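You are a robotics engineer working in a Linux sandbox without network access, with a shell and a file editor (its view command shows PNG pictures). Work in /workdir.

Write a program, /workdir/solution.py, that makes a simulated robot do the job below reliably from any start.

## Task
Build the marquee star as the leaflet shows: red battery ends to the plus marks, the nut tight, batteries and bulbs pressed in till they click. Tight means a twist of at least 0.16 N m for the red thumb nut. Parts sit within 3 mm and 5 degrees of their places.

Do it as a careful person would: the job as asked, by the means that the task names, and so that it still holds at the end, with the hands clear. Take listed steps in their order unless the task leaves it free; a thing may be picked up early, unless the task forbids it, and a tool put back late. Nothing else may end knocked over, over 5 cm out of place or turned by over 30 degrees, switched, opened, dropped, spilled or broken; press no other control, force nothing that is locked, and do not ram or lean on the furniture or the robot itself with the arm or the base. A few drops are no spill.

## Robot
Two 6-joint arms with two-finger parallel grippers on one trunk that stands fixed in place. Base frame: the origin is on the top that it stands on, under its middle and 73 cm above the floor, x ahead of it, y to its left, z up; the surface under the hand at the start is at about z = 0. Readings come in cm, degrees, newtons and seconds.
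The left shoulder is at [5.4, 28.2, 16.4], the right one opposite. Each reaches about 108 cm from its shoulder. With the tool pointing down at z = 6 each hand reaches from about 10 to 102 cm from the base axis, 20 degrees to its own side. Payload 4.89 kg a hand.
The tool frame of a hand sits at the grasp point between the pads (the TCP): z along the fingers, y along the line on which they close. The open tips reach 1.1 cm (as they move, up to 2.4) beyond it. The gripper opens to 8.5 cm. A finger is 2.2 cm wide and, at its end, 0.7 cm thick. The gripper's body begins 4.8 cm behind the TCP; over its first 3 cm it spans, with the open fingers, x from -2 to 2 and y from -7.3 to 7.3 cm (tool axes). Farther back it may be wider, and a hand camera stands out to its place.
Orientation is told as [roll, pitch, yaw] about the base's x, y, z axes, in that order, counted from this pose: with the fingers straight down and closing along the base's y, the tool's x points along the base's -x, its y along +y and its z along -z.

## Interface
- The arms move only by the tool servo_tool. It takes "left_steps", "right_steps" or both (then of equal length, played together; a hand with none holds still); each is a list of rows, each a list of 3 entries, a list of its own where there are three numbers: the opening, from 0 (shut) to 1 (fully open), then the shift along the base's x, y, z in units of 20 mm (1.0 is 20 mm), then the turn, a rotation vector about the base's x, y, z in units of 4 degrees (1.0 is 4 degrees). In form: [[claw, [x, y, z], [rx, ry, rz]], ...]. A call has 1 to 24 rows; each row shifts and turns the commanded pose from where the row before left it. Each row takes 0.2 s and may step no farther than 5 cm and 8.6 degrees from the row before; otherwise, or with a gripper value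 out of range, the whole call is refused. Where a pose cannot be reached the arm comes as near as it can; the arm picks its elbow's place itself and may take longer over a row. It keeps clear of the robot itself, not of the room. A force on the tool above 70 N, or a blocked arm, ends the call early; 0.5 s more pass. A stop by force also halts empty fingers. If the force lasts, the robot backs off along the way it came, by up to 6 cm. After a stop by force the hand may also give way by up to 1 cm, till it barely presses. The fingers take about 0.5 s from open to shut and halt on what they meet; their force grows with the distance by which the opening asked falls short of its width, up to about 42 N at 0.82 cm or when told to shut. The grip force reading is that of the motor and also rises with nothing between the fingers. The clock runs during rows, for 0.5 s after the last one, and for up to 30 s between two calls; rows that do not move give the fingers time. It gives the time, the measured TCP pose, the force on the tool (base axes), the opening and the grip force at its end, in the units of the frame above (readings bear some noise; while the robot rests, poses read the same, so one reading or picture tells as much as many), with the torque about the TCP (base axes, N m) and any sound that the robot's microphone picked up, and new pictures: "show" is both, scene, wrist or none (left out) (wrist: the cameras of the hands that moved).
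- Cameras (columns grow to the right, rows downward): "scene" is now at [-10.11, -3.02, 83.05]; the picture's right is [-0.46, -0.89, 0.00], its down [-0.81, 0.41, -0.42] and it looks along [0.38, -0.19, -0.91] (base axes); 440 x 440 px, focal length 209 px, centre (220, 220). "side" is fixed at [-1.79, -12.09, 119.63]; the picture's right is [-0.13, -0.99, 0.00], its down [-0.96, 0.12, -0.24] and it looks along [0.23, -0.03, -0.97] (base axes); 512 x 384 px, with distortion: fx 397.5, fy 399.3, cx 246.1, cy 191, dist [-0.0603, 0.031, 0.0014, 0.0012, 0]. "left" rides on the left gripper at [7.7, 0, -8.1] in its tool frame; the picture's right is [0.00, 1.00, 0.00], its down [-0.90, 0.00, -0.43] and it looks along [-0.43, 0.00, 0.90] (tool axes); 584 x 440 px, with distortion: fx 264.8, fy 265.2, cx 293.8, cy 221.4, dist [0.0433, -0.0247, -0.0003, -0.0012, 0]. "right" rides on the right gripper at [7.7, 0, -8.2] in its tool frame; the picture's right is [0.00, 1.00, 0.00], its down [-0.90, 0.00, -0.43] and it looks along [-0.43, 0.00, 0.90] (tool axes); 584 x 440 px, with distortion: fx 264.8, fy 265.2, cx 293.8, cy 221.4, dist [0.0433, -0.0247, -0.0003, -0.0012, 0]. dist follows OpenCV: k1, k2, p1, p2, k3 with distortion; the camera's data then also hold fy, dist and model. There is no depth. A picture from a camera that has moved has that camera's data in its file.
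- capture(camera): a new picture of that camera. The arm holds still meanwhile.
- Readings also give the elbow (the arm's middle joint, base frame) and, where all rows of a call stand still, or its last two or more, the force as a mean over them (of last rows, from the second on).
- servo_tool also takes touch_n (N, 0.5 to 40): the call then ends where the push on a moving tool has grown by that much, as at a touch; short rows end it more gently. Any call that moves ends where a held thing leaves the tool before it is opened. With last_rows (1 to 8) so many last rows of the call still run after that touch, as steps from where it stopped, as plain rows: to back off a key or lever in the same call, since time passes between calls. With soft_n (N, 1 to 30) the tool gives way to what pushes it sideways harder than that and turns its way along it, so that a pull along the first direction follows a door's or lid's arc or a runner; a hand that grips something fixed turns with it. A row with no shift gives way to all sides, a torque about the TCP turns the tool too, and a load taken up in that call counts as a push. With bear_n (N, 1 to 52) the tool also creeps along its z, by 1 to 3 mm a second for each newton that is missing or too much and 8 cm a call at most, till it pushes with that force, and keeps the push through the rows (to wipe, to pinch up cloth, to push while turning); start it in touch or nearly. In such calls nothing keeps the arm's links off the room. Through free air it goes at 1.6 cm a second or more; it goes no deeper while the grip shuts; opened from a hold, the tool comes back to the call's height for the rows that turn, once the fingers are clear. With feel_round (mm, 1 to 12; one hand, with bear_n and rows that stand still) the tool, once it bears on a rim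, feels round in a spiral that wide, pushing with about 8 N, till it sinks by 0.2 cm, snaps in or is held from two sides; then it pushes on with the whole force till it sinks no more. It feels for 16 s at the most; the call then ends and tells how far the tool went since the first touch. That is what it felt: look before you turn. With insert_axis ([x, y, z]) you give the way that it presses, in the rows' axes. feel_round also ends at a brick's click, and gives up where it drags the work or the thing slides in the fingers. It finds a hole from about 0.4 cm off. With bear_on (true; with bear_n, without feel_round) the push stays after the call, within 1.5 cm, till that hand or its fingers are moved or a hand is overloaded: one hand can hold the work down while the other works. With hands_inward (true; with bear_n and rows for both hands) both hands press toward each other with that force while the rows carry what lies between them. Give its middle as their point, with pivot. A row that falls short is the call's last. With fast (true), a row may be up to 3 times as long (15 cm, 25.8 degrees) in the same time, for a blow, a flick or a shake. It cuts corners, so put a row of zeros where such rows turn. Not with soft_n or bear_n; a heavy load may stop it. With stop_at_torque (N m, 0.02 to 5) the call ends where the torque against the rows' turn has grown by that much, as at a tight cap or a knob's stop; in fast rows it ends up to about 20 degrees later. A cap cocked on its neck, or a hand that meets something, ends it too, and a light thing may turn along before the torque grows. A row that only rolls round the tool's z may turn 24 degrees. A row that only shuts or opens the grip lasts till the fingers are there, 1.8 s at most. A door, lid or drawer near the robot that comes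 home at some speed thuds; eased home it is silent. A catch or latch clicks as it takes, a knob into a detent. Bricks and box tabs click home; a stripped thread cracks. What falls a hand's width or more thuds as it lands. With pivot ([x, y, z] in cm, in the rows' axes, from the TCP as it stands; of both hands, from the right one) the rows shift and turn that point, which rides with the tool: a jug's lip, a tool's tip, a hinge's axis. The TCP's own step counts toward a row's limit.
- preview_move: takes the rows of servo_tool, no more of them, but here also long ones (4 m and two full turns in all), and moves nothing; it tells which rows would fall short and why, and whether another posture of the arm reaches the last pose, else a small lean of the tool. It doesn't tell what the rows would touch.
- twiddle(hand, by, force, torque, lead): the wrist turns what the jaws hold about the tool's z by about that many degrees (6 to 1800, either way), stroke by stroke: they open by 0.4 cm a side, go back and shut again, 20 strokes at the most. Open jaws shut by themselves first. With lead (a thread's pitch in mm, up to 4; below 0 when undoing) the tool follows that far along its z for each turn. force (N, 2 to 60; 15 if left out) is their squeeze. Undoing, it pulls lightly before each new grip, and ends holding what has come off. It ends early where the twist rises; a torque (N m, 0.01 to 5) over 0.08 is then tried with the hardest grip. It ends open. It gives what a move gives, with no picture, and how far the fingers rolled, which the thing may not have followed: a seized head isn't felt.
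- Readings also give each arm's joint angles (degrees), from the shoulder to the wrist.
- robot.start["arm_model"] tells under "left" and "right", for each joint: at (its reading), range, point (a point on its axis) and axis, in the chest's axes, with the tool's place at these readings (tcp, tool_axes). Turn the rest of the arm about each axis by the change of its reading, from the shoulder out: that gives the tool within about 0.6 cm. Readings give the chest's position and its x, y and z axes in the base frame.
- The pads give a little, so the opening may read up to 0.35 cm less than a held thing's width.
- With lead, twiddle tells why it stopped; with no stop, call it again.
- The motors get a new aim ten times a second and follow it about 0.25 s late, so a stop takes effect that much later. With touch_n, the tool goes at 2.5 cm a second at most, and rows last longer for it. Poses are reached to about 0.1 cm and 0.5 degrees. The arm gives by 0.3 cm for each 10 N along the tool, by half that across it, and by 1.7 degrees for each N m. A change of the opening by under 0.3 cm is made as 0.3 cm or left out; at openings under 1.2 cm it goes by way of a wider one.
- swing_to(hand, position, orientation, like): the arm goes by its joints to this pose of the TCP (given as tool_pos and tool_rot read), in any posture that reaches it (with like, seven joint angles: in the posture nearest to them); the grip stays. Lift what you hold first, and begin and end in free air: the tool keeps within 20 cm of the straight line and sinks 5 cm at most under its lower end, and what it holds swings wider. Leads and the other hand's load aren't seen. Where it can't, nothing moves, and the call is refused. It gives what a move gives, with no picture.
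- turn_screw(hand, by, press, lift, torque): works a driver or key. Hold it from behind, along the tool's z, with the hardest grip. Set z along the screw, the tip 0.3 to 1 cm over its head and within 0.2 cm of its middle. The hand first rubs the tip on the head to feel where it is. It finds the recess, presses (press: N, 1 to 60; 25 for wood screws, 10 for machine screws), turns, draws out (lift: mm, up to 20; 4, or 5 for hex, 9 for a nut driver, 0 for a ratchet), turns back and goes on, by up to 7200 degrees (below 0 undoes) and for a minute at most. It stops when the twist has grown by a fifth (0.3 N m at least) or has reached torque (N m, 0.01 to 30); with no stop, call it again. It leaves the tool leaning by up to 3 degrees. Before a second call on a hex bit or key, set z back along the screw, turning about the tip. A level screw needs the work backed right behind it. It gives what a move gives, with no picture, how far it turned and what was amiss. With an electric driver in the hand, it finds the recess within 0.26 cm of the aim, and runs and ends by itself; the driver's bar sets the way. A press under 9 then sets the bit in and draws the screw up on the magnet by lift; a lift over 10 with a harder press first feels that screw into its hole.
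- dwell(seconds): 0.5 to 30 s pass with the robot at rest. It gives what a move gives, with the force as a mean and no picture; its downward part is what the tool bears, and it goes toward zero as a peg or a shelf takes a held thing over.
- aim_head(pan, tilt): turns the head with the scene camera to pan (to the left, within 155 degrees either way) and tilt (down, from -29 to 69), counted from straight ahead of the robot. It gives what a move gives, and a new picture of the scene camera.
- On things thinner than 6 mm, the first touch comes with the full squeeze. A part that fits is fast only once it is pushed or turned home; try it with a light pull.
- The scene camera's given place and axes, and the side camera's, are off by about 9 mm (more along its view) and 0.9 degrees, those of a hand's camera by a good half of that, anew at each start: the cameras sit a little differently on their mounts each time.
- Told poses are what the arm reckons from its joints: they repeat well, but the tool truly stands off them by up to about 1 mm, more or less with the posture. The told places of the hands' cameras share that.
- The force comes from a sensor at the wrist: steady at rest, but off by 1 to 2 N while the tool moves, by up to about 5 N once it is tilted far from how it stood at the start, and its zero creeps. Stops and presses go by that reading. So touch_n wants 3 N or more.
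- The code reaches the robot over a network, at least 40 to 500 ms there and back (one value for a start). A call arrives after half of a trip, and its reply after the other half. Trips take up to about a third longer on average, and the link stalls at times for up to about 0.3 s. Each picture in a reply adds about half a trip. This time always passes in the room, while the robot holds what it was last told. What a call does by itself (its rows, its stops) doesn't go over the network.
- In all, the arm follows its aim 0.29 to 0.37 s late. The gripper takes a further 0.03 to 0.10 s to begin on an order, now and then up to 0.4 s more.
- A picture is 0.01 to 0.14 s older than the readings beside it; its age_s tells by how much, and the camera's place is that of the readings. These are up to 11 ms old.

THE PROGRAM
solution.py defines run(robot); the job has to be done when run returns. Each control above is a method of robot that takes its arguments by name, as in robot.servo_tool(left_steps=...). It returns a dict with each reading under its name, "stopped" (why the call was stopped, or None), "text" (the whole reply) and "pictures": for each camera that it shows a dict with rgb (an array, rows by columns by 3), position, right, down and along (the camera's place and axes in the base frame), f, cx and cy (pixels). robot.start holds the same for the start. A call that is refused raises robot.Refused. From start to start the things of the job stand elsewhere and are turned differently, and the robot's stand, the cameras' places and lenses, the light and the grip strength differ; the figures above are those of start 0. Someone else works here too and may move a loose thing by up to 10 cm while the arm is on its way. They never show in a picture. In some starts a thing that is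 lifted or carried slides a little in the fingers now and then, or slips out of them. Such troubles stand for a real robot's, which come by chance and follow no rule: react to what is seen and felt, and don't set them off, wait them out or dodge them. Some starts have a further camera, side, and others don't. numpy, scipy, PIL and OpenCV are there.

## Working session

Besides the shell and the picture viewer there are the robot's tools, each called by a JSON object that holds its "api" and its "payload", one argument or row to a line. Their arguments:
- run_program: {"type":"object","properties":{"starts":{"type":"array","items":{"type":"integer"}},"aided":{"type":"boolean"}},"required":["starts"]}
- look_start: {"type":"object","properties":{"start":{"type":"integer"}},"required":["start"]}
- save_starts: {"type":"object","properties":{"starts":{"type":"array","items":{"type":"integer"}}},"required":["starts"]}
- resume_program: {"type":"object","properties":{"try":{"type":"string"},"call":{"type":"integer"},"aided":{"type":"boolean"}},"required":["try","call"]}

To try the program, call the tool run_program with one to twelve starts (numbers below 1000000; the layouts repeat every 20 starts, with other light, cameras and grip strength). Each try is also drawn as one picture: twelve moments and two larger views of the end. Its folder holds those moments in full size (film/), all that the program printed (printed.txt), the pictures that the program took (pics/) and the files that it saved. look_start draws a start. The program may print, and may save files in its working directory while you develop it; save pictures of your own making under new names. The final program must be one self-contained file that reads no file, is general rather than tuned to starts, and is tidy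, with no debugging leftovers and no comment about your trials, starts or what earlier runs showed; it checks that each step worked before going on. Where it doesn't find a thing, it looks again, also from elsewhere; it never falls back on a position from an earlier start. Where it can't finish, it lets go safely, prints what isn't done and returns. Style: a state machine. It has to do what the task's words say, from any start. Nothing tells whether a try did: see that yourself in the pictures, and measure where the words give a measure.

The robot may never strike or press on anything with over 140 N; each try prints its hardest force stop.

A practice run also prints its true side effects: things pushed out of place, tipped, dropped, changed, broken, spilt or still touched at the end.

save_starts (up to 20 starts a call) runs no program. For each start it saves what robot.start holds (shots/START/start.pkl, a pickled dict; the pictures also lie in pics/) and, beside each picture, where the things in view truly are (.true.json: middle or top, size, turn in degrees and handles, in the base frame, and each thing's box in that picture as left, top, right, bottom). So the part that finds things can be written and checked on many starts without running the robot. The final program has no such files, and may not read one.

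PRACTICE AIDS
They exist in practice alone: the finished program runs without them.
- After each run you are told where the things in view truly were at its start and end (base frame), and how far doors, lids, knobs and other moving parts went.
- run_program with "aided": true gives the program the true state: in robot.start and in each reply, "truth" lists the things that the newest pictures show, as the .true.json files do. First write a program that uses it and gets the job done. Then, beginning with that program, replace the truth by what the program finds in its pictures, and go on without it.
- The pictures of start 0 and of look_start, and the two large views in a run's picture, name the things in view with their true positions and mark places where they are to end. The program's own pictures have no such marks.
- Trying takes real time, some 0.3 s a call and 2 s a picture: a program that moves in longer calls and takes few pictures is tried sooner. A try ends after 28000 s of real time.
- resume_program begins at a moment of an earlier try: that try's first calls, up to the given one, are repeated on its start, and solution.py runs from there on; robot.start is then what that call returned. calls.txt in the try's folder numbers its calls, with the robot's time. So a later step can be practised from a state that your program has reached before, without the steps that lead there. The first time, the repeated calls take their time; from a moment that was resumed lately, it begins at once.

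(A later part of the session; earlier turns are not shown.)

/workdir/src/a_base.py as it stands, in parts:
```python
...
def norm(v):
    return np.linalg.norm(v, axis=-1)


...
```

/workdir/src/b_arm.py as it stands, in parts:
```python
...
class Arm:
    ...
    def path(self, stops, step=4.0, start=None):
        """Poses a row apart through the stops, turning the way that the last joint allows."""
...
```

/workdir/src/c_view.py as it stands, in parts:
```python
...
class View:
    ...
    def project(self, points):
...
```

```bash
cd /workdir; ls; wc -l src/* dev/*; cat src/a_base.py
```

```text
dev
pics
runs
shots
solution.py
src
start0
view
  115 src/a_base.py
  152 src/b_arm.py
  139 src/c_view.py
   30 dev/ba.py
   49 dev/ex_collect.py
   21 dev/ex_park.py
   45 dev/exbase.py
   15 dev/grid.py
   74 dev/lib.py
   23 dev/logtail.py
   20 dev/m1.py
   24 dev/m2.py
   32 dev/m3.py
   18 dev/m4.py
   10 dev/m5.py
   14 dev/mont.py
    3 dev/q_left.npy
    2 dev/q_right.npy
   17 dev/rect.py
    8 dev/truths.py
  811 total
"""Builds the marquee star: batteries, keeper, face, rosette, nut, red bulbs, gold bulbs.

Lengths are in cm, angles in degrees, forces in newtons.
"""
from collections import namedtuple
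from dataclasses import dataclass, field
from functools import cached_property
from itertools import product

import cv2
import numpy as np
from scipy.optimize import least_squares
from scipy.spatial.transform import Rotation

# ---------------------------------------------------------------- geometry

EX, EY, UP = np.eye(3)
FINGERS_DOWN = np.diag([-1.0, 1.0, -1.0])
Pose = namedtuple("Pose", "p R")


class Trouble(Exception):
    """A step did not go as it should; the state machine decides what follows."""


def vec(*values):
    return np.array(values, float)


def norm(v):
    return np.linalg.norm(v, axis=-1)


def unit(v):
    return v / (norm(v)[..., None] + 1e-12)


def wrap(angle, period=360.0):
    return (angle + period / 2) % period - period / 2


def rotation(vector):
    return Rotation.from_rotvec(vector, degrees=True).as_matrix()


def rotation_vector(R):
    return Rotation.from_matrix(R).as_rotvec(degrees=True)


def angle_between(a, b):
    return np.degrees(np.arccos(np.clip(np.sum(unit(a) * unit(b), -1), -1, 1)))


def swing(a, b):
    """The smallest rotation vector that takes direction a to direction b."""
    return unit(np.cross(a, b)) * angle_between(a, b)


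def bearing(v):
    return np.degrees(np.arctan2(v[1], v[0]))


def direction(yaw, rise=0.0):
    yaw, rise = np.broadcast_arrays(np.radians(yaw), np.radians(rise))
    return np.stack([np.cos(yaw) * np.cos(rise), np.sin(yaw) * np.cos(rise), np.sin(rise)], -1)


def attitude(yaw, pitch=0.0):
    """Tool axes; a positive pitch leans the wrist toward the yaw and lifts the camera's side."""
    return rotation(yaw * UP) @ rotation(pitch * EY) @ FINGERS_DOWN


def lean_and_yaw(R):
    lean = swing(-UP, R[:, 2])
    return lean, bearing(rotation(-lean) @ -R[:, 0])


def shifted(pose, shift):
    return Pose(pose.p + shift, pose.R)


def circle(centre, radius, count, start=0.0):
    return centre + radius * direction(start + np.arange(count) * 360.0 / count)


def line(a, b, step):
    return np.linspace(a, b, int(norm(np.subtract(b, a)) / step) + 2)


# ---------------------------------------------------------------- the kit

BOARD_TOP, TRAY_FLOOR, SOCKET_TOP, FACE_TOP, WALL_TOP, STUD_TOP = 0.9, 1.3, 3.3, 3.6, 3.9, 7.2
SOCKETS = np.vstack([circle(SOCKET_TOP * UP, r, 5) for r in (5.65, 9.5)])
POSTS = circle(SOCKET_TOP * UP, 5.55, 5, 36)
PLUS_MARKS = np.array([[2.08, -3.55, TRAY_FLOOR], [-2.08, -3.55, TRAY_FLOOR]])


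def star_outline(tip, notch, z, step):
    corners = [r * direction(36.0 * k) + z * UP for k, r in zip(range(11), [tip, notch] * 6)]
    return np.vstack([line(a, b, step)[:-1] for a, b in zip(corners, corners[1:])])


@dataclass
class Frame:
    """A place and a turn about the vertical."""
    origin: np.ndarray
    yaw: float

    def to_base(self, points):
        return self.origin + np.asarray(points, float) @ rotation(self.yaw * UP).T

    def from_base(self, points):
        return (np.asarray(points, float) - self.origin) @ rotation(self.yaw * UP)
```

```bash
cd /workdir; cat src/b_arm.py src/c_view.py
```

```text
# ---------------------------------------------------------------- the arms

FULL_OPENING = 8.53
CAMERA_AT = vec(7.7, 0.0, -8.1)
WRIST_LENGTH, WRIST_OFFSET, TWIST_LIMIT = 24.2, 13.4, 168.0


def tip_reach(width):
    """How far the fingertips stand beyond the TCP at this opening."""
    return float(np.interp(width, [0, 1.3, 2.5, 4.3, 6.5, 8.53], [2.41, 2.43, 2.41, 2.2, 1.8, 1.12]))


class Arm:
    """One arm with its gripper and hand camera. It keeps track of the pose last commanded."""

    def __init__(self, robot, side):
        self.robot, self.side = robot, side
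        self.inward = 1.0 if side == "right" else -1.0
        self.foot = vec(*robot.start["arm_model"][side]["point"][0])
        self.reply = robot.start
        self.aim = self.pose
        self.aim_weight = 1
        self.opening = FULL_OPENING
        self.mount = np.zeros(6)
        self.gains = np.ones(3)

    def reading(self, name):
        return np.array(self.reply[f"{self.side}_{name}"], float)

    @property
    def pose(self):
        turn = Rotation.from_euler("xyz", self.reading("tool_rot"), degrees=True).as_matrix()
        return Pose(self.reading("tool_pos"), turn @ FINGERS_DOWN)

    @property
    def width(self):
        return float(self.reading("grip_width"))

    @property
    def stopped(self):
        return self.reply["stopped"] is not None

    def heard(self, sound):
        return sound in self.reply["text"].lower()

    def wrist(self, pose):
        """The wrist's centre, the arm plane's normal and the axis of the last joint but one."""
        centre = pose.p - WRIST_LENGTH * pose.R[:, 2]
        out = (centre - self.foot)[:2]
        aside = np.degrees(np.arcsin(min(1.0, WRIST_OFFSET / norm(out))))
        across = direction(bearing(out) - self.inward * aside + 90)
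        return centre, across, unit(np.cross(pose.R[:, 2], across))

    def twist(self, pose):
        """The angle of the last joint."""
        axis = self.wrist(pose)[2]
        return np.degrees(np.arctan2(-axis @ pose.R[:, 1], -axis @ pose.R[:, 0]))

    def path(self, stops, step=4.0, start=None):
        """Poses a row apart through the stops, turning the way that the last joint allows."""
        poses, here = [], start or self.aim
        for there in stops:
            (lean0, yaw0), (lean1, yaw1) = lean_and_yaw(here.R), lean_and_yaw(there.R)
            expected = self.twist(there) - self.twist(here) + bearing(
                (self.wrist(there)[1] @ rotation(bearing(self.wrist(here)[1]) * UP)))
            spin = expected + wrap(yaw1 - yaw0 - expected)
            turning = np.hypot(spin, norm(lean1 - lean0)) + 0.25 * min(abs(spin), norm(lean1 - lean0))
            count = int(max(norm(there.p - here.p) / step, turning / 8.0)) + 1
            for t in np.arange(1, count + 1) / count:
                R = rotation(lean0 + t * (lean1 - lean0)) @ attitude(yaw0 + t * spin)
                poses.append(Pose(here.p + t * (there.p - here.p), R))
            here = there
        return poses

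    def rows(self, poses):
        claw = float(np.clip(self.opening / FULL_OPENING, 0, 1))
        return [[claw, ((b.p - a.p) / 2).tolist(), (rotation_vector(b.R @ a.R.T) / 4).tolist()]
                for a, b in zip([self.aim] + poses, poses)]

    def can_follow(self, poses):
        """Whether the arm reaches all these poses in turn without meeting the robot."""
        if max(abs(self.twist(pose)) for pose in poses) > max(TWIST_LIMIT, abs(self.twist(self.aim)) + 1):
            return False
        chosen = np.unique(np.linspace(0, len(poses) - 1, 24).round().astype(int))
        try:
            reply = self.robot.preview_move(**{self.side + "_steps": self.rows([poses[i] for i in chosen])})
        except self.robot.Refused:
            return False
        return "every row is in reach" in reply["text"]

    def follow(self, poses, picture=False, **options):
        """Runs along the poses; returns whether the last one was reached without a stop."""
        for first in range(0, len(poses), 24):
            part, before = poses[first:first + 24], self.aim
            show = "wrist" if picture and first + 24 >= len(poses) else "none"
            self.reply = self.robot.servo_tool(**{self.side + "_steps": self.rows(part)}, show=show, **options)
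            self.aim = part[-1]
            if "bear_n" in options or "soft_n" in options or "out of reach" in self.reply["text"]:
                self.lose_aim()
                return False
            if self.stopped:
                if "on the row's line" in self.reply["stopped"]:
                    way = unit(self.aim.p - before.p)
                    self.aim = Pose(before.p + way * ((self.pose.p - before.p) @ way), self.aim.R)
                    self.aim_weight = min(self.aim_weight, 2)
                else:
                    self.lose_aim()
                return False
        return True

    def lose_aim(self):
        self.aim, self.aim_weight = self.pose, 0

    def settle_aim(self):
        """In free air the measured pose tells where the commanded one lies."""
        share = 1.0 / (self.aim_weight + 1)
        self.aim_weight = min(self.aim_weight + 1, 9)
        turn = rotation(share * rotation_vector(self.pose.R @ self.aim.R.T))
        self.aim = Pose(self.aim.p + share * (self.pose.p - self.aim.p), turn @ self.aim.R)

    def glide(self, poses, picture=False):
        """A move through free air that ends at rest."""
        if not self.follow(poses + poses[-1:], picture):
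            raise Trouble(f"the {self.side} arm was stopped on its way")
        self.settle_aim()

    def move(self, *stops, step=4.0, picture=False):
        self.glide(self.path(stops, step), picture)

    def feel(self, pose, force=4.0, step=0.25):
        """Goes straight toward the pose till it touches; returns whether it touched."""
        return not self.follow(self.path([pose], step), touch_n=force)

    def grip(self, opening):
        self.opening = opening
        self.follow([self.aim])

    def view(self):
        """The hand camera's picture from where the arm now rests."""
        pictures = self.reply.get("pictures", {})
        if self.side not in pictures or self.reply is self.robot.start:
            pictures = self.robot.capture(camera=self.side)["pictures"]
        return View(pictures[self.side], self.mount, self.gains, self.pose, self.width)


def looking_at(target, distance, yaw, pitch):
    """The tool pose whose camera sees the target from this distance, clear of the fingers."""
    R = attitude(yaw, pitch)
    sight = R @ vec(-np.sin(np.radians(12)), 0, np.cos(np.radians(12)))
    return Pose(target - distance * sight - R @ CAMERA_AT, R)


# ---------------------------------------------------------------- pictures

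def ramp(values, low, high):
    return np.clip((values - low) / (high - low), 0, 1)


class View:
    """A picture with its camera, corrected by the camera's error on its mount."""

    def __init__(self, picture, mount, gains, tool, width):
        self.rgb = picture["rgb"].astype(np.float32) * gains.astype(np.float32)
        u, _, vt = np.linalg.svd(np.array([picture["right"], picture["down"], picture["along"]], float).T)
        self.told = Pose(vec(*picture["position"]), u @ vt)
        self.focal = vec(picture["f"], picture.get("fy", picture["f"]))
        self.middle = vec(picture["cx"], picture["cy"])
        self.dist = vec(*picture.get("dist", np.zeros(5)))
        self.tool, self.width = tool, width
        self.remount(mount)

    def remount(self, mount):
        self.eye = self.told.p + self.told.R @ mount[:3]
        self.axes = self.told.R @ rotation(mount[3:6])

    def project(self, points):
        d = (points - self.eye) @ self.axes
        depth = np.maximum(d[..., 2], 1e-3)
        x, y = np.clip(d[..., 0] / depth, -1.6, 1.6), np.clip(d[..., 1] / depth, -1.2, 1.2)
        k1, k2, p1, p2, k3 = self.dist
        r2 = x * x + y * y
        k = 1 + r2 * (k1 + r2 * (k2 + r2 * k3))
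        return self.middle + self.focal * np.stack([x * k + 2 * p1 * x * y + p2 * (r2 + 2 * x * x),
                                                    y * k + 2 * p2 * x * y + p1 * (r2 + 2 * y * y)], -1)

    def at_height(self, point, z):
        """Where the line of sight through a point passes the height z."""
        ray = point - self.eye
        return self.eye + ray * (z - self.eye[2]) / ray[2]

    def sample(self, image, pixels):
        grid = pixels.reshape(-1, pixels.shape[-2], 2).astype(np.float32)
        values = cv2.remap(image, grid, None, cv2.INTER_LINEAR)
        return values.reshape(pixels.shape[:-1] + image.shape[2:])

    def from_above(self, image, centre, half, cell):
        """The image laid on the level plane through centre; rows run along x, columns along y."""
        steps = np.arange(-round(half / cell), round(half / cell) + 1) * cell
        return self.sample(image, self.project(centre + steps[:, None, None] * EX + steps[None, :, None] * EY))

    @cached_property
    def smooth(self):
        return cv2.GaussianBlur(self.rgb, (0, 0), 0.7)

    @cached_property
    def white(self):
        return self.rgb.min(2)

    @cached_property
    def red(self):
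        r, g, b = np.moveaxis(self.smooth, 2, 0)
        return ramp((r - 2 * np.maximum(g, b) + b) / (r + 8), 0.1, 0.45)


def best_match(scores):
    """The peak of a square score map, as an offset from its middle in cells, and its height."""
    i, j = np.unravel_index(scores.argmax(), scores.shape)
    if not (0 < i < len(scores) - 1 and 0 < j < len(scores) - 1):
        return np.zeros(3), 0.0
    offset = [(a - c) / (2 * (a - 2 * b + c) - 1e-9) for a, b, c in (scores[i - 1:i + 2, j], scores[i, j - 1:j + 2])]
    return vec(i + offset[0], j + offset[1], 0) - (len(scores) - 1) / 2 * (EX + EY), scores[i, j]


def find_ring(view, image, centre, radii, search, cell=0.04):
    """The pixel at the middle of a bright level ring near centre, or None."""
    size = round((radii[1] + 0.15) / cell)
    steps = np.arange(-size, size + 1) * cell
    r = np.hypot(steps[:, None], steps[None, :])
    ring = cv2.GaussianBlur(((r > radii[0]) & (r < radii[1])).astype(np.float32), (0, 0), 1.2)
    patch = view.from_above(image, centre, size * cell + search, cell)
    scores = cv2.matchTemplate(patch, ring, cv2.TM_CCOEFF_NORMED, mask=(r < size * cell).astype(np.float32))
    offset, score = best_match(np.nan_to_num(scores, nan=0.0, posinf=0.0, neginf=0.0))
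    return view.project(centre + cell * offset) if score > 0.68 else None


def find_star(view, image, z, outline, cell=0.25):
    """The frame in which a star's outline best fits the image, and the score of that fit."""
    centre = view.at_height(view.eye + view.axes @ vec(0, -0.2, 1), z)
    plan = cv2.GaussianBlur(view.from_above(image, centre, 45, cell), (0, 0), 1.2)
    size, found = round(16 / cell), []
    for yaw in np.arange(-36.0, 36.0, 2.0):
        drawn = np.zeros((2 * size + 1, 2 * size + 1), np.float32)
        rows, columns = (Frame(np.zeros(3), yaw).to_base(outline)[:, :2] / cell + size).round().astype(int).T
        drawn[rows, columns] = 1
        offset, score = best_match(cv2.matchTemplate(plan, cv2.GaussianBlur(drawn, (0, 0), 1.8), cv2.TM_CCOEFF_NORMED))
        found.append((score, yaw, centre + cell * offset))
    score, yaw, place = max(found, key=lambda f: f[0])
    return Frame(place * (EX + EY), yaw), score


def fit_camera(views, tray, mount):
    """Fits the camera's error on its mount and the tray's frame to the rims of the sockets."""
    def misfit(q):
        sockets = Frame(q[6:9], q[9]).to_base(SOCKETS)
        for view in views:
            view.remount(q[:6])
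        return np.concatenate([view.project(sockets[k]) - pixel for view, k, pixel in rims]
                              + [q[:3] / 2.0, q[3:6] / 2.0, q[8:9] / 0.08])

    q = np.r_[mount, tray.origin, tray.yaw]
    for search in (1.7, 0.5):
        sockets = Frame(q[6:9], q[9]).to_base(SOCKETS)
        rims = [(view, k, find_ring(view, view.white, sockets[k], (0.57, 0.86), search))
                for view in views for k in range(len(sockets))]
        rims = [rim for rim in rims if rim[2] is not None]
        if len(rims) < 4 * len(views):
            raise Trouble("too few sockets of the tray were seen")
        q = least_squares(misfit, q, loss="cauchy", f_scale=1.0, x_scale=[1, 1, 1, 3, 3, 3, 1, 1, 1, 3]).x
    return q[:6], Frame(q[6:9], q[9]), np.median(np.abs(misfit(q)))


def face_plus_marks(views, tray):
    """The tray's frame turned by fifths so that the plus marks lie where the kit has them."""
    def redness(frame):
        marks = frame.to_base(PLUS_MARKS)[:, None] + circle(np.zeros(3), 0.12, 6)
        return np.mean([view.sample(view.red, view.project(marks)).mean(1) for view in views], 0).min()

    best = max((Frame(tray.origin, wrap(tray.yaw + 72 * k)) for k in range(5)), key=redness)
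    if redness(best) < 0.2:
        raise Trouble("the plus marks were not seen")
    return best


def white_balance(views, tray):
    """Gains for red, green and blue that make the rims of the sockets neutral."""
    rims = tray.to_base(SOCKETS[:5])[:, None] + circle(np.zeros(3), 0.72, 12)
    colours = np.vstack([view.sample(view.smooth, view.project(rims)).reshape(-1, 3) for view in views])
    bright = colours[(colours.min(1) > np.median(colours.min(1))) & (colours.max(1) < 250)]
    return np.median(bright.mean(1, keepdims=True) / bright, 0) if len(bright) > 20 else np.ones(3)
```

```bash
cd /workdir; cat dev/logtail.py dev/ex_collect.py dev/grid.py; cat dev/lib.py
```

```text
# ---- development logging
import pickle, time, traceback
np.set_printoptions(suppress=True, precision=2, linewidth=160)
LOG=[]; TAG=['']
class Logged:
    def __init__(s,r):
        s._r=r; s.start=r.start; s.Refused=r.Refused; s.n=0; s.truth=r.start.get('truth'); s.t=0
    def __getattr__(s,name):
        f=getattr(s._r,name)
        def call(**kw):
            rep=f(**kw); s.n+=1
            light={k:v for k,v in rep.items() if k!='pictures'}
            light['pictures']={c:{a:b for a,b in p.items() if a!='rgb'} for c,p in rep.get('pictures',{}).items()}
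            LOG.append((s.n,TAG[0],name,kw,light))
            s.t=rep.get('t',s.t)
            if rep.get('truth'): s.truth=rep['truth']
            extra=[l for l in rep['text'].split('\n') if not l.startswith(('left_','right_','chest','head','t:','left joints','right joints','every row'))]
            if extra and name!='preview_move': print(f'    [{s.n} {s.t}]',name,' | '.join(extra)[:330].replace("the force on the tool changed by as much as was asked; the commanded pose now lies on the row's line, as far along as the tool got",'touch'))
            return rep
        return call
def savelog(): pickle.dump(LOG,open('log.pkl','wb'))
def rep(a,tag=''): print(f'  {tag} [{a.robot.n}]',a.pose.p,a.reading('tool_rot'),'F',a.reading('wrist_force'),'M',a.reading('moment'),'w',a.width,a.reading('gripper_force'))
def calibrate(arm,tray,looks):
    views=[]
    for yaw,pitch in looks:
        pose=looking_at(tray.to_base(vec(0,0,2)),24,yaw,pitch)
        path=arm.path([pose])
        if not arm.can_follow(path): print('  no',yaw,pitch); continue
        arm.glide(path,True); views.append(arm.view())
        arm.mount,tray,err=fit_camera(views,tray,arm.mount)
    arm.gains=white_balance(views,tray)
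    tray=face_plus_marks(views,tray); print(arm.side,len(views),'mount',arm.mount,'gains',arm.gains,tray.origin,round(tray.yaw,2),round(err,3))
    return tray
def run(robot):
    robot=Logged(robot); t0=time.time()
    try:
        L,R=Arm(robot,'left'),Arm(robot,'right')
        L.move(Pose(vec(42,40,32),attitude(0)))
        TAG[0]='find'
        R.move(Pose(vec(42,-24,33),attitude(0,12)),picture=True)
        v=R.view(); tray,s=find_star(v,v.red,WALL_TOP,star_outline(13.4,6.4,0,0.1)); print(round(s,2))
        TAG[0]='calR'
        tray=calibrate(R,tray,[(0,25),(-70,5),(40,-5),(100,20)])
        TAG[0]='faceS'
        R.move(Pose(vec(42,-35,30),attitude(0,12)))
        R.move(Pose(vec(42,-58,30),attitude(0,12)),picture=True)
        TAG[0]='park'
        R.move(Pose(vec(38,-27,55),attitude(0)),Pose(vec(38,-24,85),attitude(0,-70)))
        TAG[0]='calL'
        tray=calibrate(L,tray,[(-90,25),(-150,5),(-60,-10),(10,20)])
        TAG[0]='survey'; seen={}
        for x,y in [(16,-8),(32,-6),(48,-2),(48,22),(32,20),(16,18)]:
            pose=looking_at(vec(x,y,1),32,0,12)
            path=L.path([pose])
            if not L.can_follow(path): print('  no',x,y); continue
            L.glide(path,True)
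            for t in robot.truth: seen[(t['name'],tuple(t['centre']))]=t
        things=[t for t in seen.values() if 'face' not in t['name']]
        bulbs=sorted([t for t in things if 'bulb' in t['name']],key=lambda t:(t['tilt']==78,abs(t['centre'][0]-33)+abs(t['centre'][1]-8)))[:4]
        L.opening=4
        for k,t in enumerate(sorted([t for t in things if 'bulb' not in t['name'] and 'keeper' not in t['name']]+bulbs,key=lambda t:t['centre'][0])):
            TAG[0]=f'close{k}'
            for yaw in ([-30,-70,-110] if t['centre'][0]>25 else [-70,-110]):
                pose=looking_at(vec(*t['centre']),19,yaw,12)
                stops=[shifted(pose,s*4.5*pose.R[:,1]) for s in (1,-1)]
                if L.can_follow(L.path(stops)):
                    for s in stops: L.move(s,picture=True)
                    break
        pickle.dump({a.side:(a.mount,a.gains) for a in(L,R)}|{'tray':(tray.origin,tray.yaw)},open('cal.pkl','wb'))
    except Exception: traceback.print_exc()
    savelog(); print('real',time.time()-t0)
import sys,cv2,numpy as np
# usage: grid.py out cols scale rot files...
out,cols,sc,rot=sys.argv[1],int(sys.argv[2]),float(sys.argv[3]),int(sys.argv[4])
ims=[]
for f in sys.argv[5:]:
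    im=cv2.imread(f)
    if rot: im=im[::-1,::-1]
    im=np.clip(im.astype(float)*1.35,0,255).astype(np.uint8)
    im=cv2.resize(im,None,fx=sc,fy=sc,interpolation=cv2.INTER_CUBIC)
    cv2.putText(im,f.split('/')[-1],(5,18),0,0.55,(0,255,255),1)
    ims.append(im)
h=max(i.shape[0] for i in ims); w=max(i.shape[1] for i in ims)
ims=[cv2.copyMakeBorder(i,0,h-i.shape[0],0,w-i.shape[1],0) for i in ims]
while len(ims)%cols: ims.append(np.zeros_like(ims[0]))
cv2.imwrite(out,np.vstack([np.hstack(ims[i:i+cols]) for i in range(0,len(ims),cols)]))
import pickle, cv2, numpy as np
from scipy.spatial.transform import Rotation as Rot
from scipy.optimize import least_squares
def views(run,tag=None):
    out=[]
    for t,r in pickle.load(open(f'/workdir/runs/{run}/log.pkl','rb')):
        if tag is None or t==tag:
            for c,p in r['pictures'].items():
                p=dict(p); p['cam']=c; p['reply']=r; p['tag']=t; out.append(p)
    return out
def crop(p,box,sc,gain=1.3):
    x0,y0,x1,y1=box
    im=p['rgb'][y0:y1,x0:x1,::-1]
    return cv2.resize(np.clip(im*gain,0,255).astype('u1'),None,fx=sc,fy=sc,interpolation=cv2.INTER_CUBIC)
def sheet(ims,cols,out='/workdir/view/a.png'):
    h=max(i.shape[0] for i in ims); w=max(i.shape[1] for i in ims)
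    ims=[cv2.copyMakeBorder(i,0,h-i.shape[0],0,w-i.shape[1],0) for i in ims]
    while len(ims)%cols: ims.append(np.zeros_like(ims[0]))
    cv2.imwrite(out,np.vstack([np.hstack(ims[i:i+cols]) for i in range(0,len(ims),cols)]))

class Cam:
    def __init__(s,p,fix=np.zeros(6)):
        s.p=p; s.rgb=p['rgb']
        R=np.array([p['right'],p['down'],p['along']],float).T
        U,_,Vt=np.linalg.svd(R); s.R0=U@Vt; s.C0=np.array(p['position'],float)
        s.f=np.array([p['f'],p.get('fy',p['f'])]); s.c=np.array([p['cx'],p['cy']]); s.k=np.array(p.get('dist',np.zeros(5)),float)
        s.set(fix)
    def set(s,fix):
        s.C=s.C0+s.R0@fix[:3]; s.R=s.R0@Rot.from_rotvec(fix[3:6]).as_matrix(); return s
    def proj(s,X):
        d=(np.asarray(X,float)-s.C)@s.R; x=d[...,0]/d[...,2]; y=d[...,1]/d[...,2]
        k1,k2,p1,p2,k3=s.k; r2=x*x+y*y; f=1+k1*r2+k2*r2*r2
        return np.stack([x*f+2*p1*x*y+p2*(r2+2*x*x), y*f+p1*(r2+2*y*y)+2*p2*x*y],-1)*s.f+s.c
    def ray(s,uv):
        uv=np.asarray(uv,float)
        K=np.array([[s.f[0],0,s.c[0]],[0,s.f[1],s.c[1]],[0,0,1]])
        n=cv2.undistortPoints(uv.reshape(-1,1,2),K,s.k).reshape(uv.shape)
        d=np.concatenate([n,np.ones(n.shape[:-1]+(1,))],-1)@s.R.T
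        return d/np.linalg.norm(d,axis=-1,keepdims=True)
    def onz(s,uv,z):
        d=s.ray(uv); return s.C+d*((z-s.C[2])/d[...,2])[...,None]
    def plane(s,P,half,res,img=None,A=np.eye(3)):
        g=np.arange(-round(half/res),round(half/res)+1)*res
        X=np.asarray(P,float)+g[:,None,None]*A[:,0]+g[None,:,None]*A[:,1]
        uv=s.proj(X).astype('f4')
        return cv2.remap(s.rgb if img is None else img,uv[...,0],uv[...,1],cv2.INTER_CUBIC)
def ring(cam,P,r0,r1,search,img,res=0.04,out=0.2):
    n=round((r1+out)/res); g=np.arange(-n,n+1)*res; r=np.hypot(g[:,None],g[None])
    T=cv2.GaussianBlur(((r>r0)&(r<r1)).astype('f4'),(0,0),1.2)
    M=(r<r1+out).astype('f4')
    I=cam.plane(P,(n+round(search/res))*res,res,img)
    S=np.nan_to_num(cv2.matchTemplate(I,T,cv2.TM_CCOEFF_NORMED,mask=M),nan=0,posinf=0,neginf=0)
    i,j=np.unravel_index(S.argmax(),S.shape)
    if not(0<i<len(S)-1 and 0<j<len(S)-1): return None,0
    di=(S[i-1,j]-S[i+1,j])/(2*(S[i-1,j]-2*S[i,j]+S[i+1,j])); dj=(S[i,j-1]-S[i,j+1])/(2*(S[i,j-1]-2*S[i,j]+S[i,j+1]))
    m=(len(S)-1)/2
    return cam.proj(np.array(P)+[(i+di-m)*res,(j+dj-m)*res,0]),S[i,j]
def top(cam,P,half,res,step=1,gain=1.3):
    im=np.clip(cam.plane(P,half,res)[::-1,::-1,::-1]*gain,0,255).astype('u1').copy()
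    n=round(half/res)
    for k in np.arange(-int(half/step),int(half/step)+1):
        q=int(n+k*step/res)
        for m in np.arange(-int(half/step),int(half/step)+1):
            cv2.circle(im,(q,int(n+m*step/res)),1 if k and m else 2,(0,255,0),-1)
    return im
def side(v,P,half,res,gam=0.7):
    d=np.array(P)-v.C; d[2]=0; d/=np.linalg.norm(d)
    A=np.array([[0,0,-1],np.cross(d,[0,0,1]),d]).T
    im=np.clip(255*(v.plane(P,half,res,A=A)[:,:,::-1]/255.)**gam,0,255).astype('u1').copy()
    n=round(half/res)
    for k in np.arange(-int(half),int(half)+1):
        for m in np.arange(-int(half),int(half)+1):
            cv2.circle(im,(int(n+m/res),int(n+k/res)),1 if k and m else 2,(0,255,0),-1)
    return im
```

```bash
cd /workdir; ls runs; ls runs/009_start1; ls runs/009_start1/pics | head -70; cat runs/009_start1/printed.txt | head -60; ls shots/1 shots/1/pics
```

```text
002_start1
003_start0
004_start0
005_start0
006_start8
007_start8
008_start8
009_start0
009_start1
009_start11
009_start13
009_start15
009_start18
009_start2
009_start3
009_start5
009_start6
009_start7
009_start8
cal.pkl
calls.txt
film
film.png
log.pkl
pics
printed.txt
solution.py
000_left.json
000_left.png
000_right.json
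000_right.png
000_scene.json
000_scene.png
000_side.json
000_side.png
002_right.json
002_right.png
004_right.json
004_right.png
007_right.json
007_right.png
009_right.json
009_right.png
012_right.json
012_right.png
015_right.json
015_right.png
019_left.json
019_left.png
022_left.json
022_left.png
024_left.json
024_left.png
027_left.json
027_left.png
029_left.json
029_left.png
032_left.json
032_left.png
034_left.json
034_left.png
036_left.json
036_left.png
039_left.json
039_left.png
041_left.json
041_left.png
043_left.json
043_left.png
045_left.json
045_left.png
047_left.json
047_left.png
048_left.json
048_left.png
051_left.json
051_left.png
052_left.json
052_left.png
054_left.json
054_left.png
056_left.json
056_left.png
058_left.json
058_left.png
059_left.json
059_left.png
062_left.json
062_left.png
063_left.json
063_left.png
065_left.json
065_left.png
067_left.json
067_left.png
069_left.json
069_left.png
0.94
right 4 mount [-0.19  0.56 -0.93 -0.37 -0.23 -0.25] gains [0.99 0.99 1.02] [ 33.34 -22.     0.01] -0.09 0.102
left 4 mount [ 0.05  0.18  0.23 -0.07  0.18  0.15] gains [1.02 0.99 1.  ] [ 33.14 -22.05   0.  ] -0.02 0.084
real 72.76206278800964
shots/1:
pics
start.pkl

shots/1/pics:
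000_left.json
000_left.png
000_left.true.json
000_right.json
000_right.png
000_right.true.json
000_scene.json
000_scene.png
000_scene.true.json
000_side.json
000_side.png
000_side.true.json
```

View /workdir/start0/pics/000_scene.png

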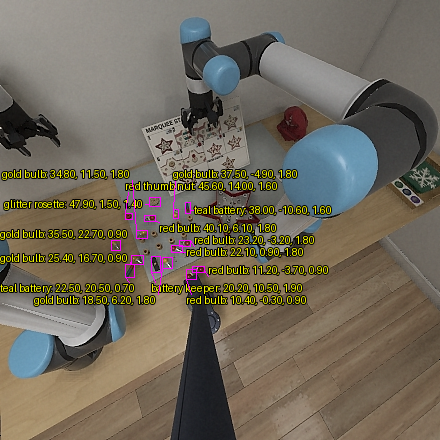

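```bash
cd /workdir; cat > dev/data.py <<'EOF'
import pickle, json, glob, os, sys, cv2, numpy as np
def load_src(*names):
    g={}
    exec(''.join(open(f'/workdir/src/{n}').read() for n in names),g)
    return g
def shots(run,G,cal=None):
    """list of (tag, n, View, truth)"""
    d=f'/workdir/runs/{run}'
    log=pickle.load(open(d+'/log.pkl','rb'))
    cal=cal or pickle.load(open(d+'/cal.pkl','rb'))
    out=[]
    for n,tag,name,kw,r in log:
        for c,p in r['pictures'].items():
            f=f'{d}/pics/{n:03d}_{c}.png'
            if not os.path.exists(f) or c not in cal: continue
            p=dict(p); p['rgb']=cv2.imread(f)[:,:,::-1].copy()
            pose=G['Pose'](np.array(r[c+'_tool_pos']),G['Rotation'].from_euler('xyz',r[c+'_tool_rot'],degrees=True).as_matrix()@G['FINGERS_DOWN'])
            v=G['View'](p,cal[c][0],cal[c][1],pose,r[c+'_grip_width']); v.tag=tag; v.n=n; v.truth=r.get('truth'); v.side=c; v.file=f
            out.append(v)
    return out,cal
def sheet(ims,cols,out='/workdir/view/a.png'):
    ims=[i if i.ndim==3 else cv2.cvtColor(i,cv2.COLOR_GRAY2BGR) for i in ims]
    h=max(i.shape[0] for i in ims); w=max(i.shape[1] for i in ims)
    ims=[cv2.copyMakeBorder(i,0,h-i.shape[0],0,w-i.shape[1],0) for i in ims]
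    while len(ims)%cols: ims.append(np.zeros_like(ims[0]))
    cv2.imwrite(out,np.vstack([np.hstack(ims[i:i+cols]) for i in range(0,len(ims),cols)]))
def bgr(rgb,g=1.25): return np.ascontiguousarray(np.clip(rgb[:,:,::-1]*g,0,255).astype('u1'))
RUNS=['009_start%d'%i for i in (0,1,2,3,5,6,7,8,11,13,15,18)]
EOF
cat > dev/t1.py <<'EOF'
from data import *
G=load_src('a_base.py','b_arm.py','c_view.py')
V,cal=shots(sys.argv[1],G)
S=[v for v in V if v.tag==sys.argv[2]]
print(len(S)); print(S[0].truth[:2])
sheet([bgr(v.rgb) for v in S],3)
EOF
cd dev; python t1.py 009_start1 survey
```

```text
2
[{'name': 'battery keeper', 'centre': [25.2, 15.5, 1.9], 'size': [1.8, 5.8, 0.4], 'yaw': -90.0, 'tilt': 0, 'foot_top_z': [1.7, 2.2]}, {'name': 'star face', 'centre': [30.8, -59.7, 1.8], 'size': [24.6, 23.4, 1.7], 'yaw': -117.0, 'tilt': 0, 'foot_top_z': [0.9, 2.6]}]
```

View /workdir/view/a.png

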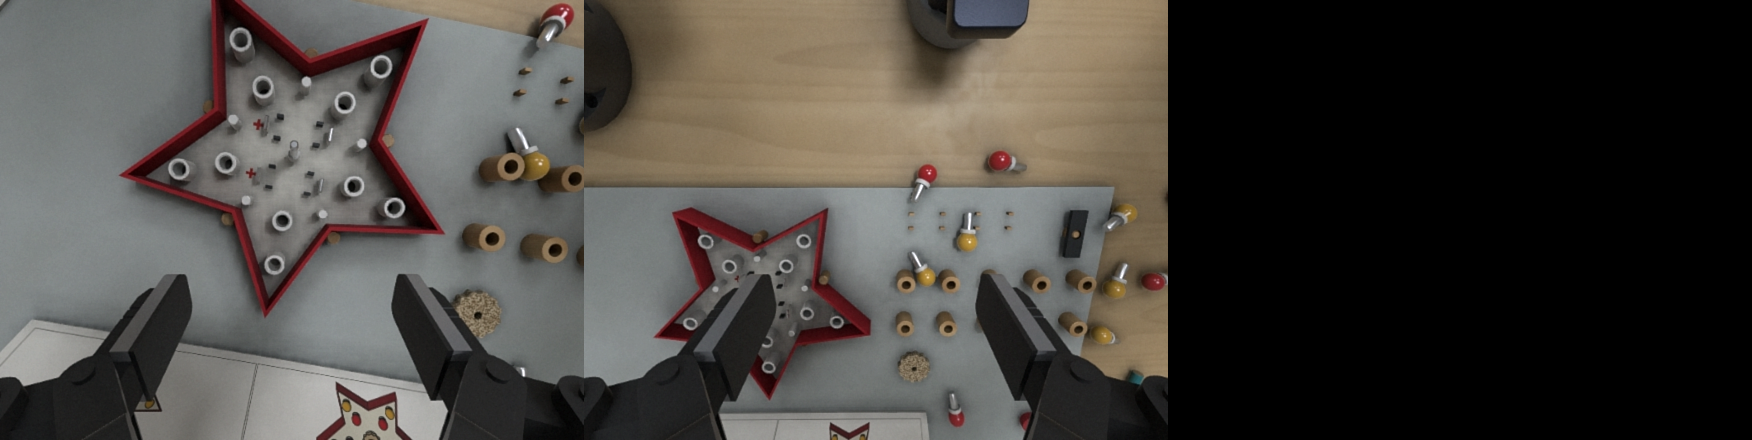

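```bash
cd /workdir/dev; python - <<'EOF'
import re
s=open('data.py').read()
s=s.replace("""    out=[]
    for n,tag""","""    out=[]
    files={}
    for f in sorted(glob.glob(d+'/pics/*.json')):
        j=json.load(open(f))
        if 'position' in j: files.setdefault((f[:-5].split('_')[-1],)+tuple(np.round(j['position'],1)),[]).append(f[:-5]+'.png')
    for n,tag""")
s=s.replace("""            f=f'{d}/pics/{n:03d}_{c}.png'
            if not os.path.exists(f) or c not in cal: continue
""","""            if c not in cal: continue
            cands=[(np.linalg.norm(np.array(k[1:])-p['position']),abs(int(os.path.basename(f)[:3])-n),f) for k,fs in files.items() if k[0]==c for f in fs]
            f=min(cands,key=lambda t:(t[0]>0.12,t[1]))[2]
""")
open('data.py','w').write(s)
EOF
cat ../runs/009_start1/pics/029_left.json; python t1.py 009_start1 survey
```

```text
{"position": [15.95, -8.1, 33.02], "right": [0.0007, 1.0, -0.0007], "down": [0.9723, -0.0005, 0.2341], "along": [0.2341, -0.0008, -0.9723], "f": 264.8, "cx": 293.8, "cy": 221.4, "fy": 265.2, "dist": [0.0433, -0.0247, -0.0003, -0.0012, 0], "model": "radial", "age_s": 0.089}6
[{'name': 'battery keeper', 'centre': [25.2, 15.5, 1.9], 'size': [1.8, 5.8, 0.4], 'yaw': -90.0, 'tilt': 0, 'foot_top_z': [1.7, 2.2]}, {'name': 'star face', 'centre': [30.8, -59.7, 1.8], 'size': [24.6, 23.4, 1.7], 'yaw': -117.0, 'tilt': 0, 'foot_top_z': [0.9, 2.6]}]
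```

View /workdir/view/a.png

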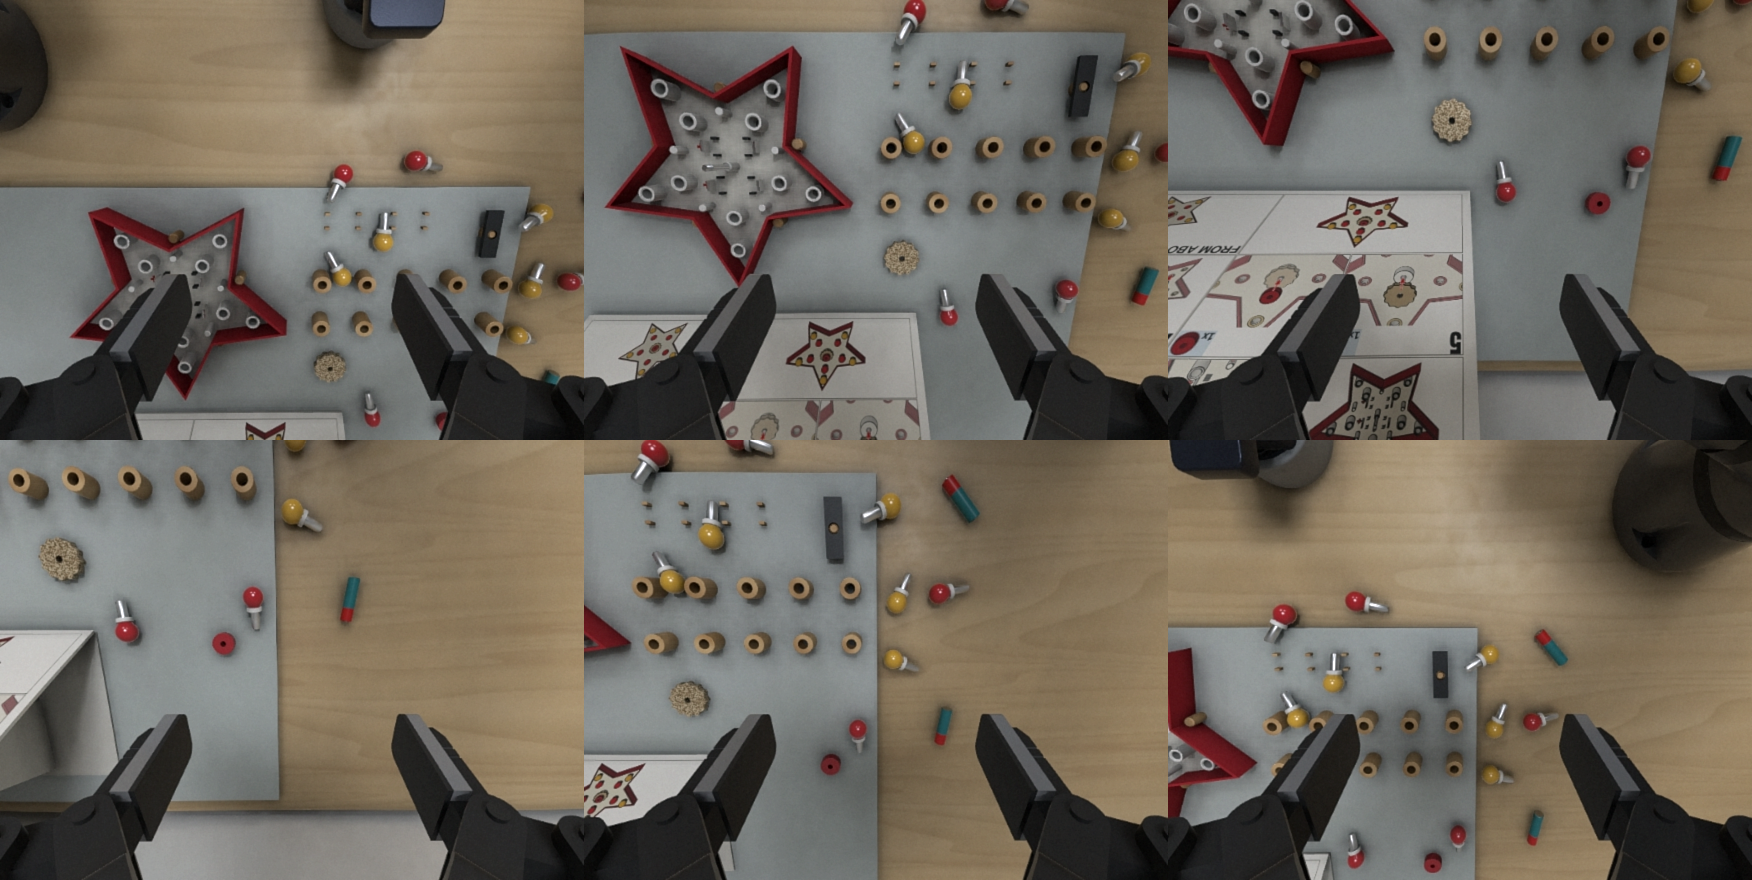

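```bash
cd /workdir/dev; cat > t2.py <<'EOF'
from data import *
G=load_src('a_base.py','b_arm.py','c_view.py')
ims=[]
for run in RUNS:
    V,cal=shots(run,G)
    tags=sorted({v.tag for v in V if v.tag.startswith('close')})
    for t in tags:
        S=[v for v in V if v.tag==t]
        c=np.mean([v.eye+19*(v.tool.R@np.array([-np.sin(np.radians(12)),0,np.cos(np.radians(12))])) for v in S],0)
        v=S[0]; u=v.project(c).round().astype(int)
        im=bgr(v.rgb[u[1]-45:u[1]+45,u[0]-45:u[0]+45],1.15)
        ims.append(cv2.resize(im,None,fx=1.7,fy=1.7,interpolation=cv2.INTER_CUBIC))
    while len(ims)%8: ims.append(np.zeros_like(ims[0]))
sheet([ims[(i%12)*8+i//12] for i in range(96)],12)
EOF
python t2.py
```

```text
(no output)
```

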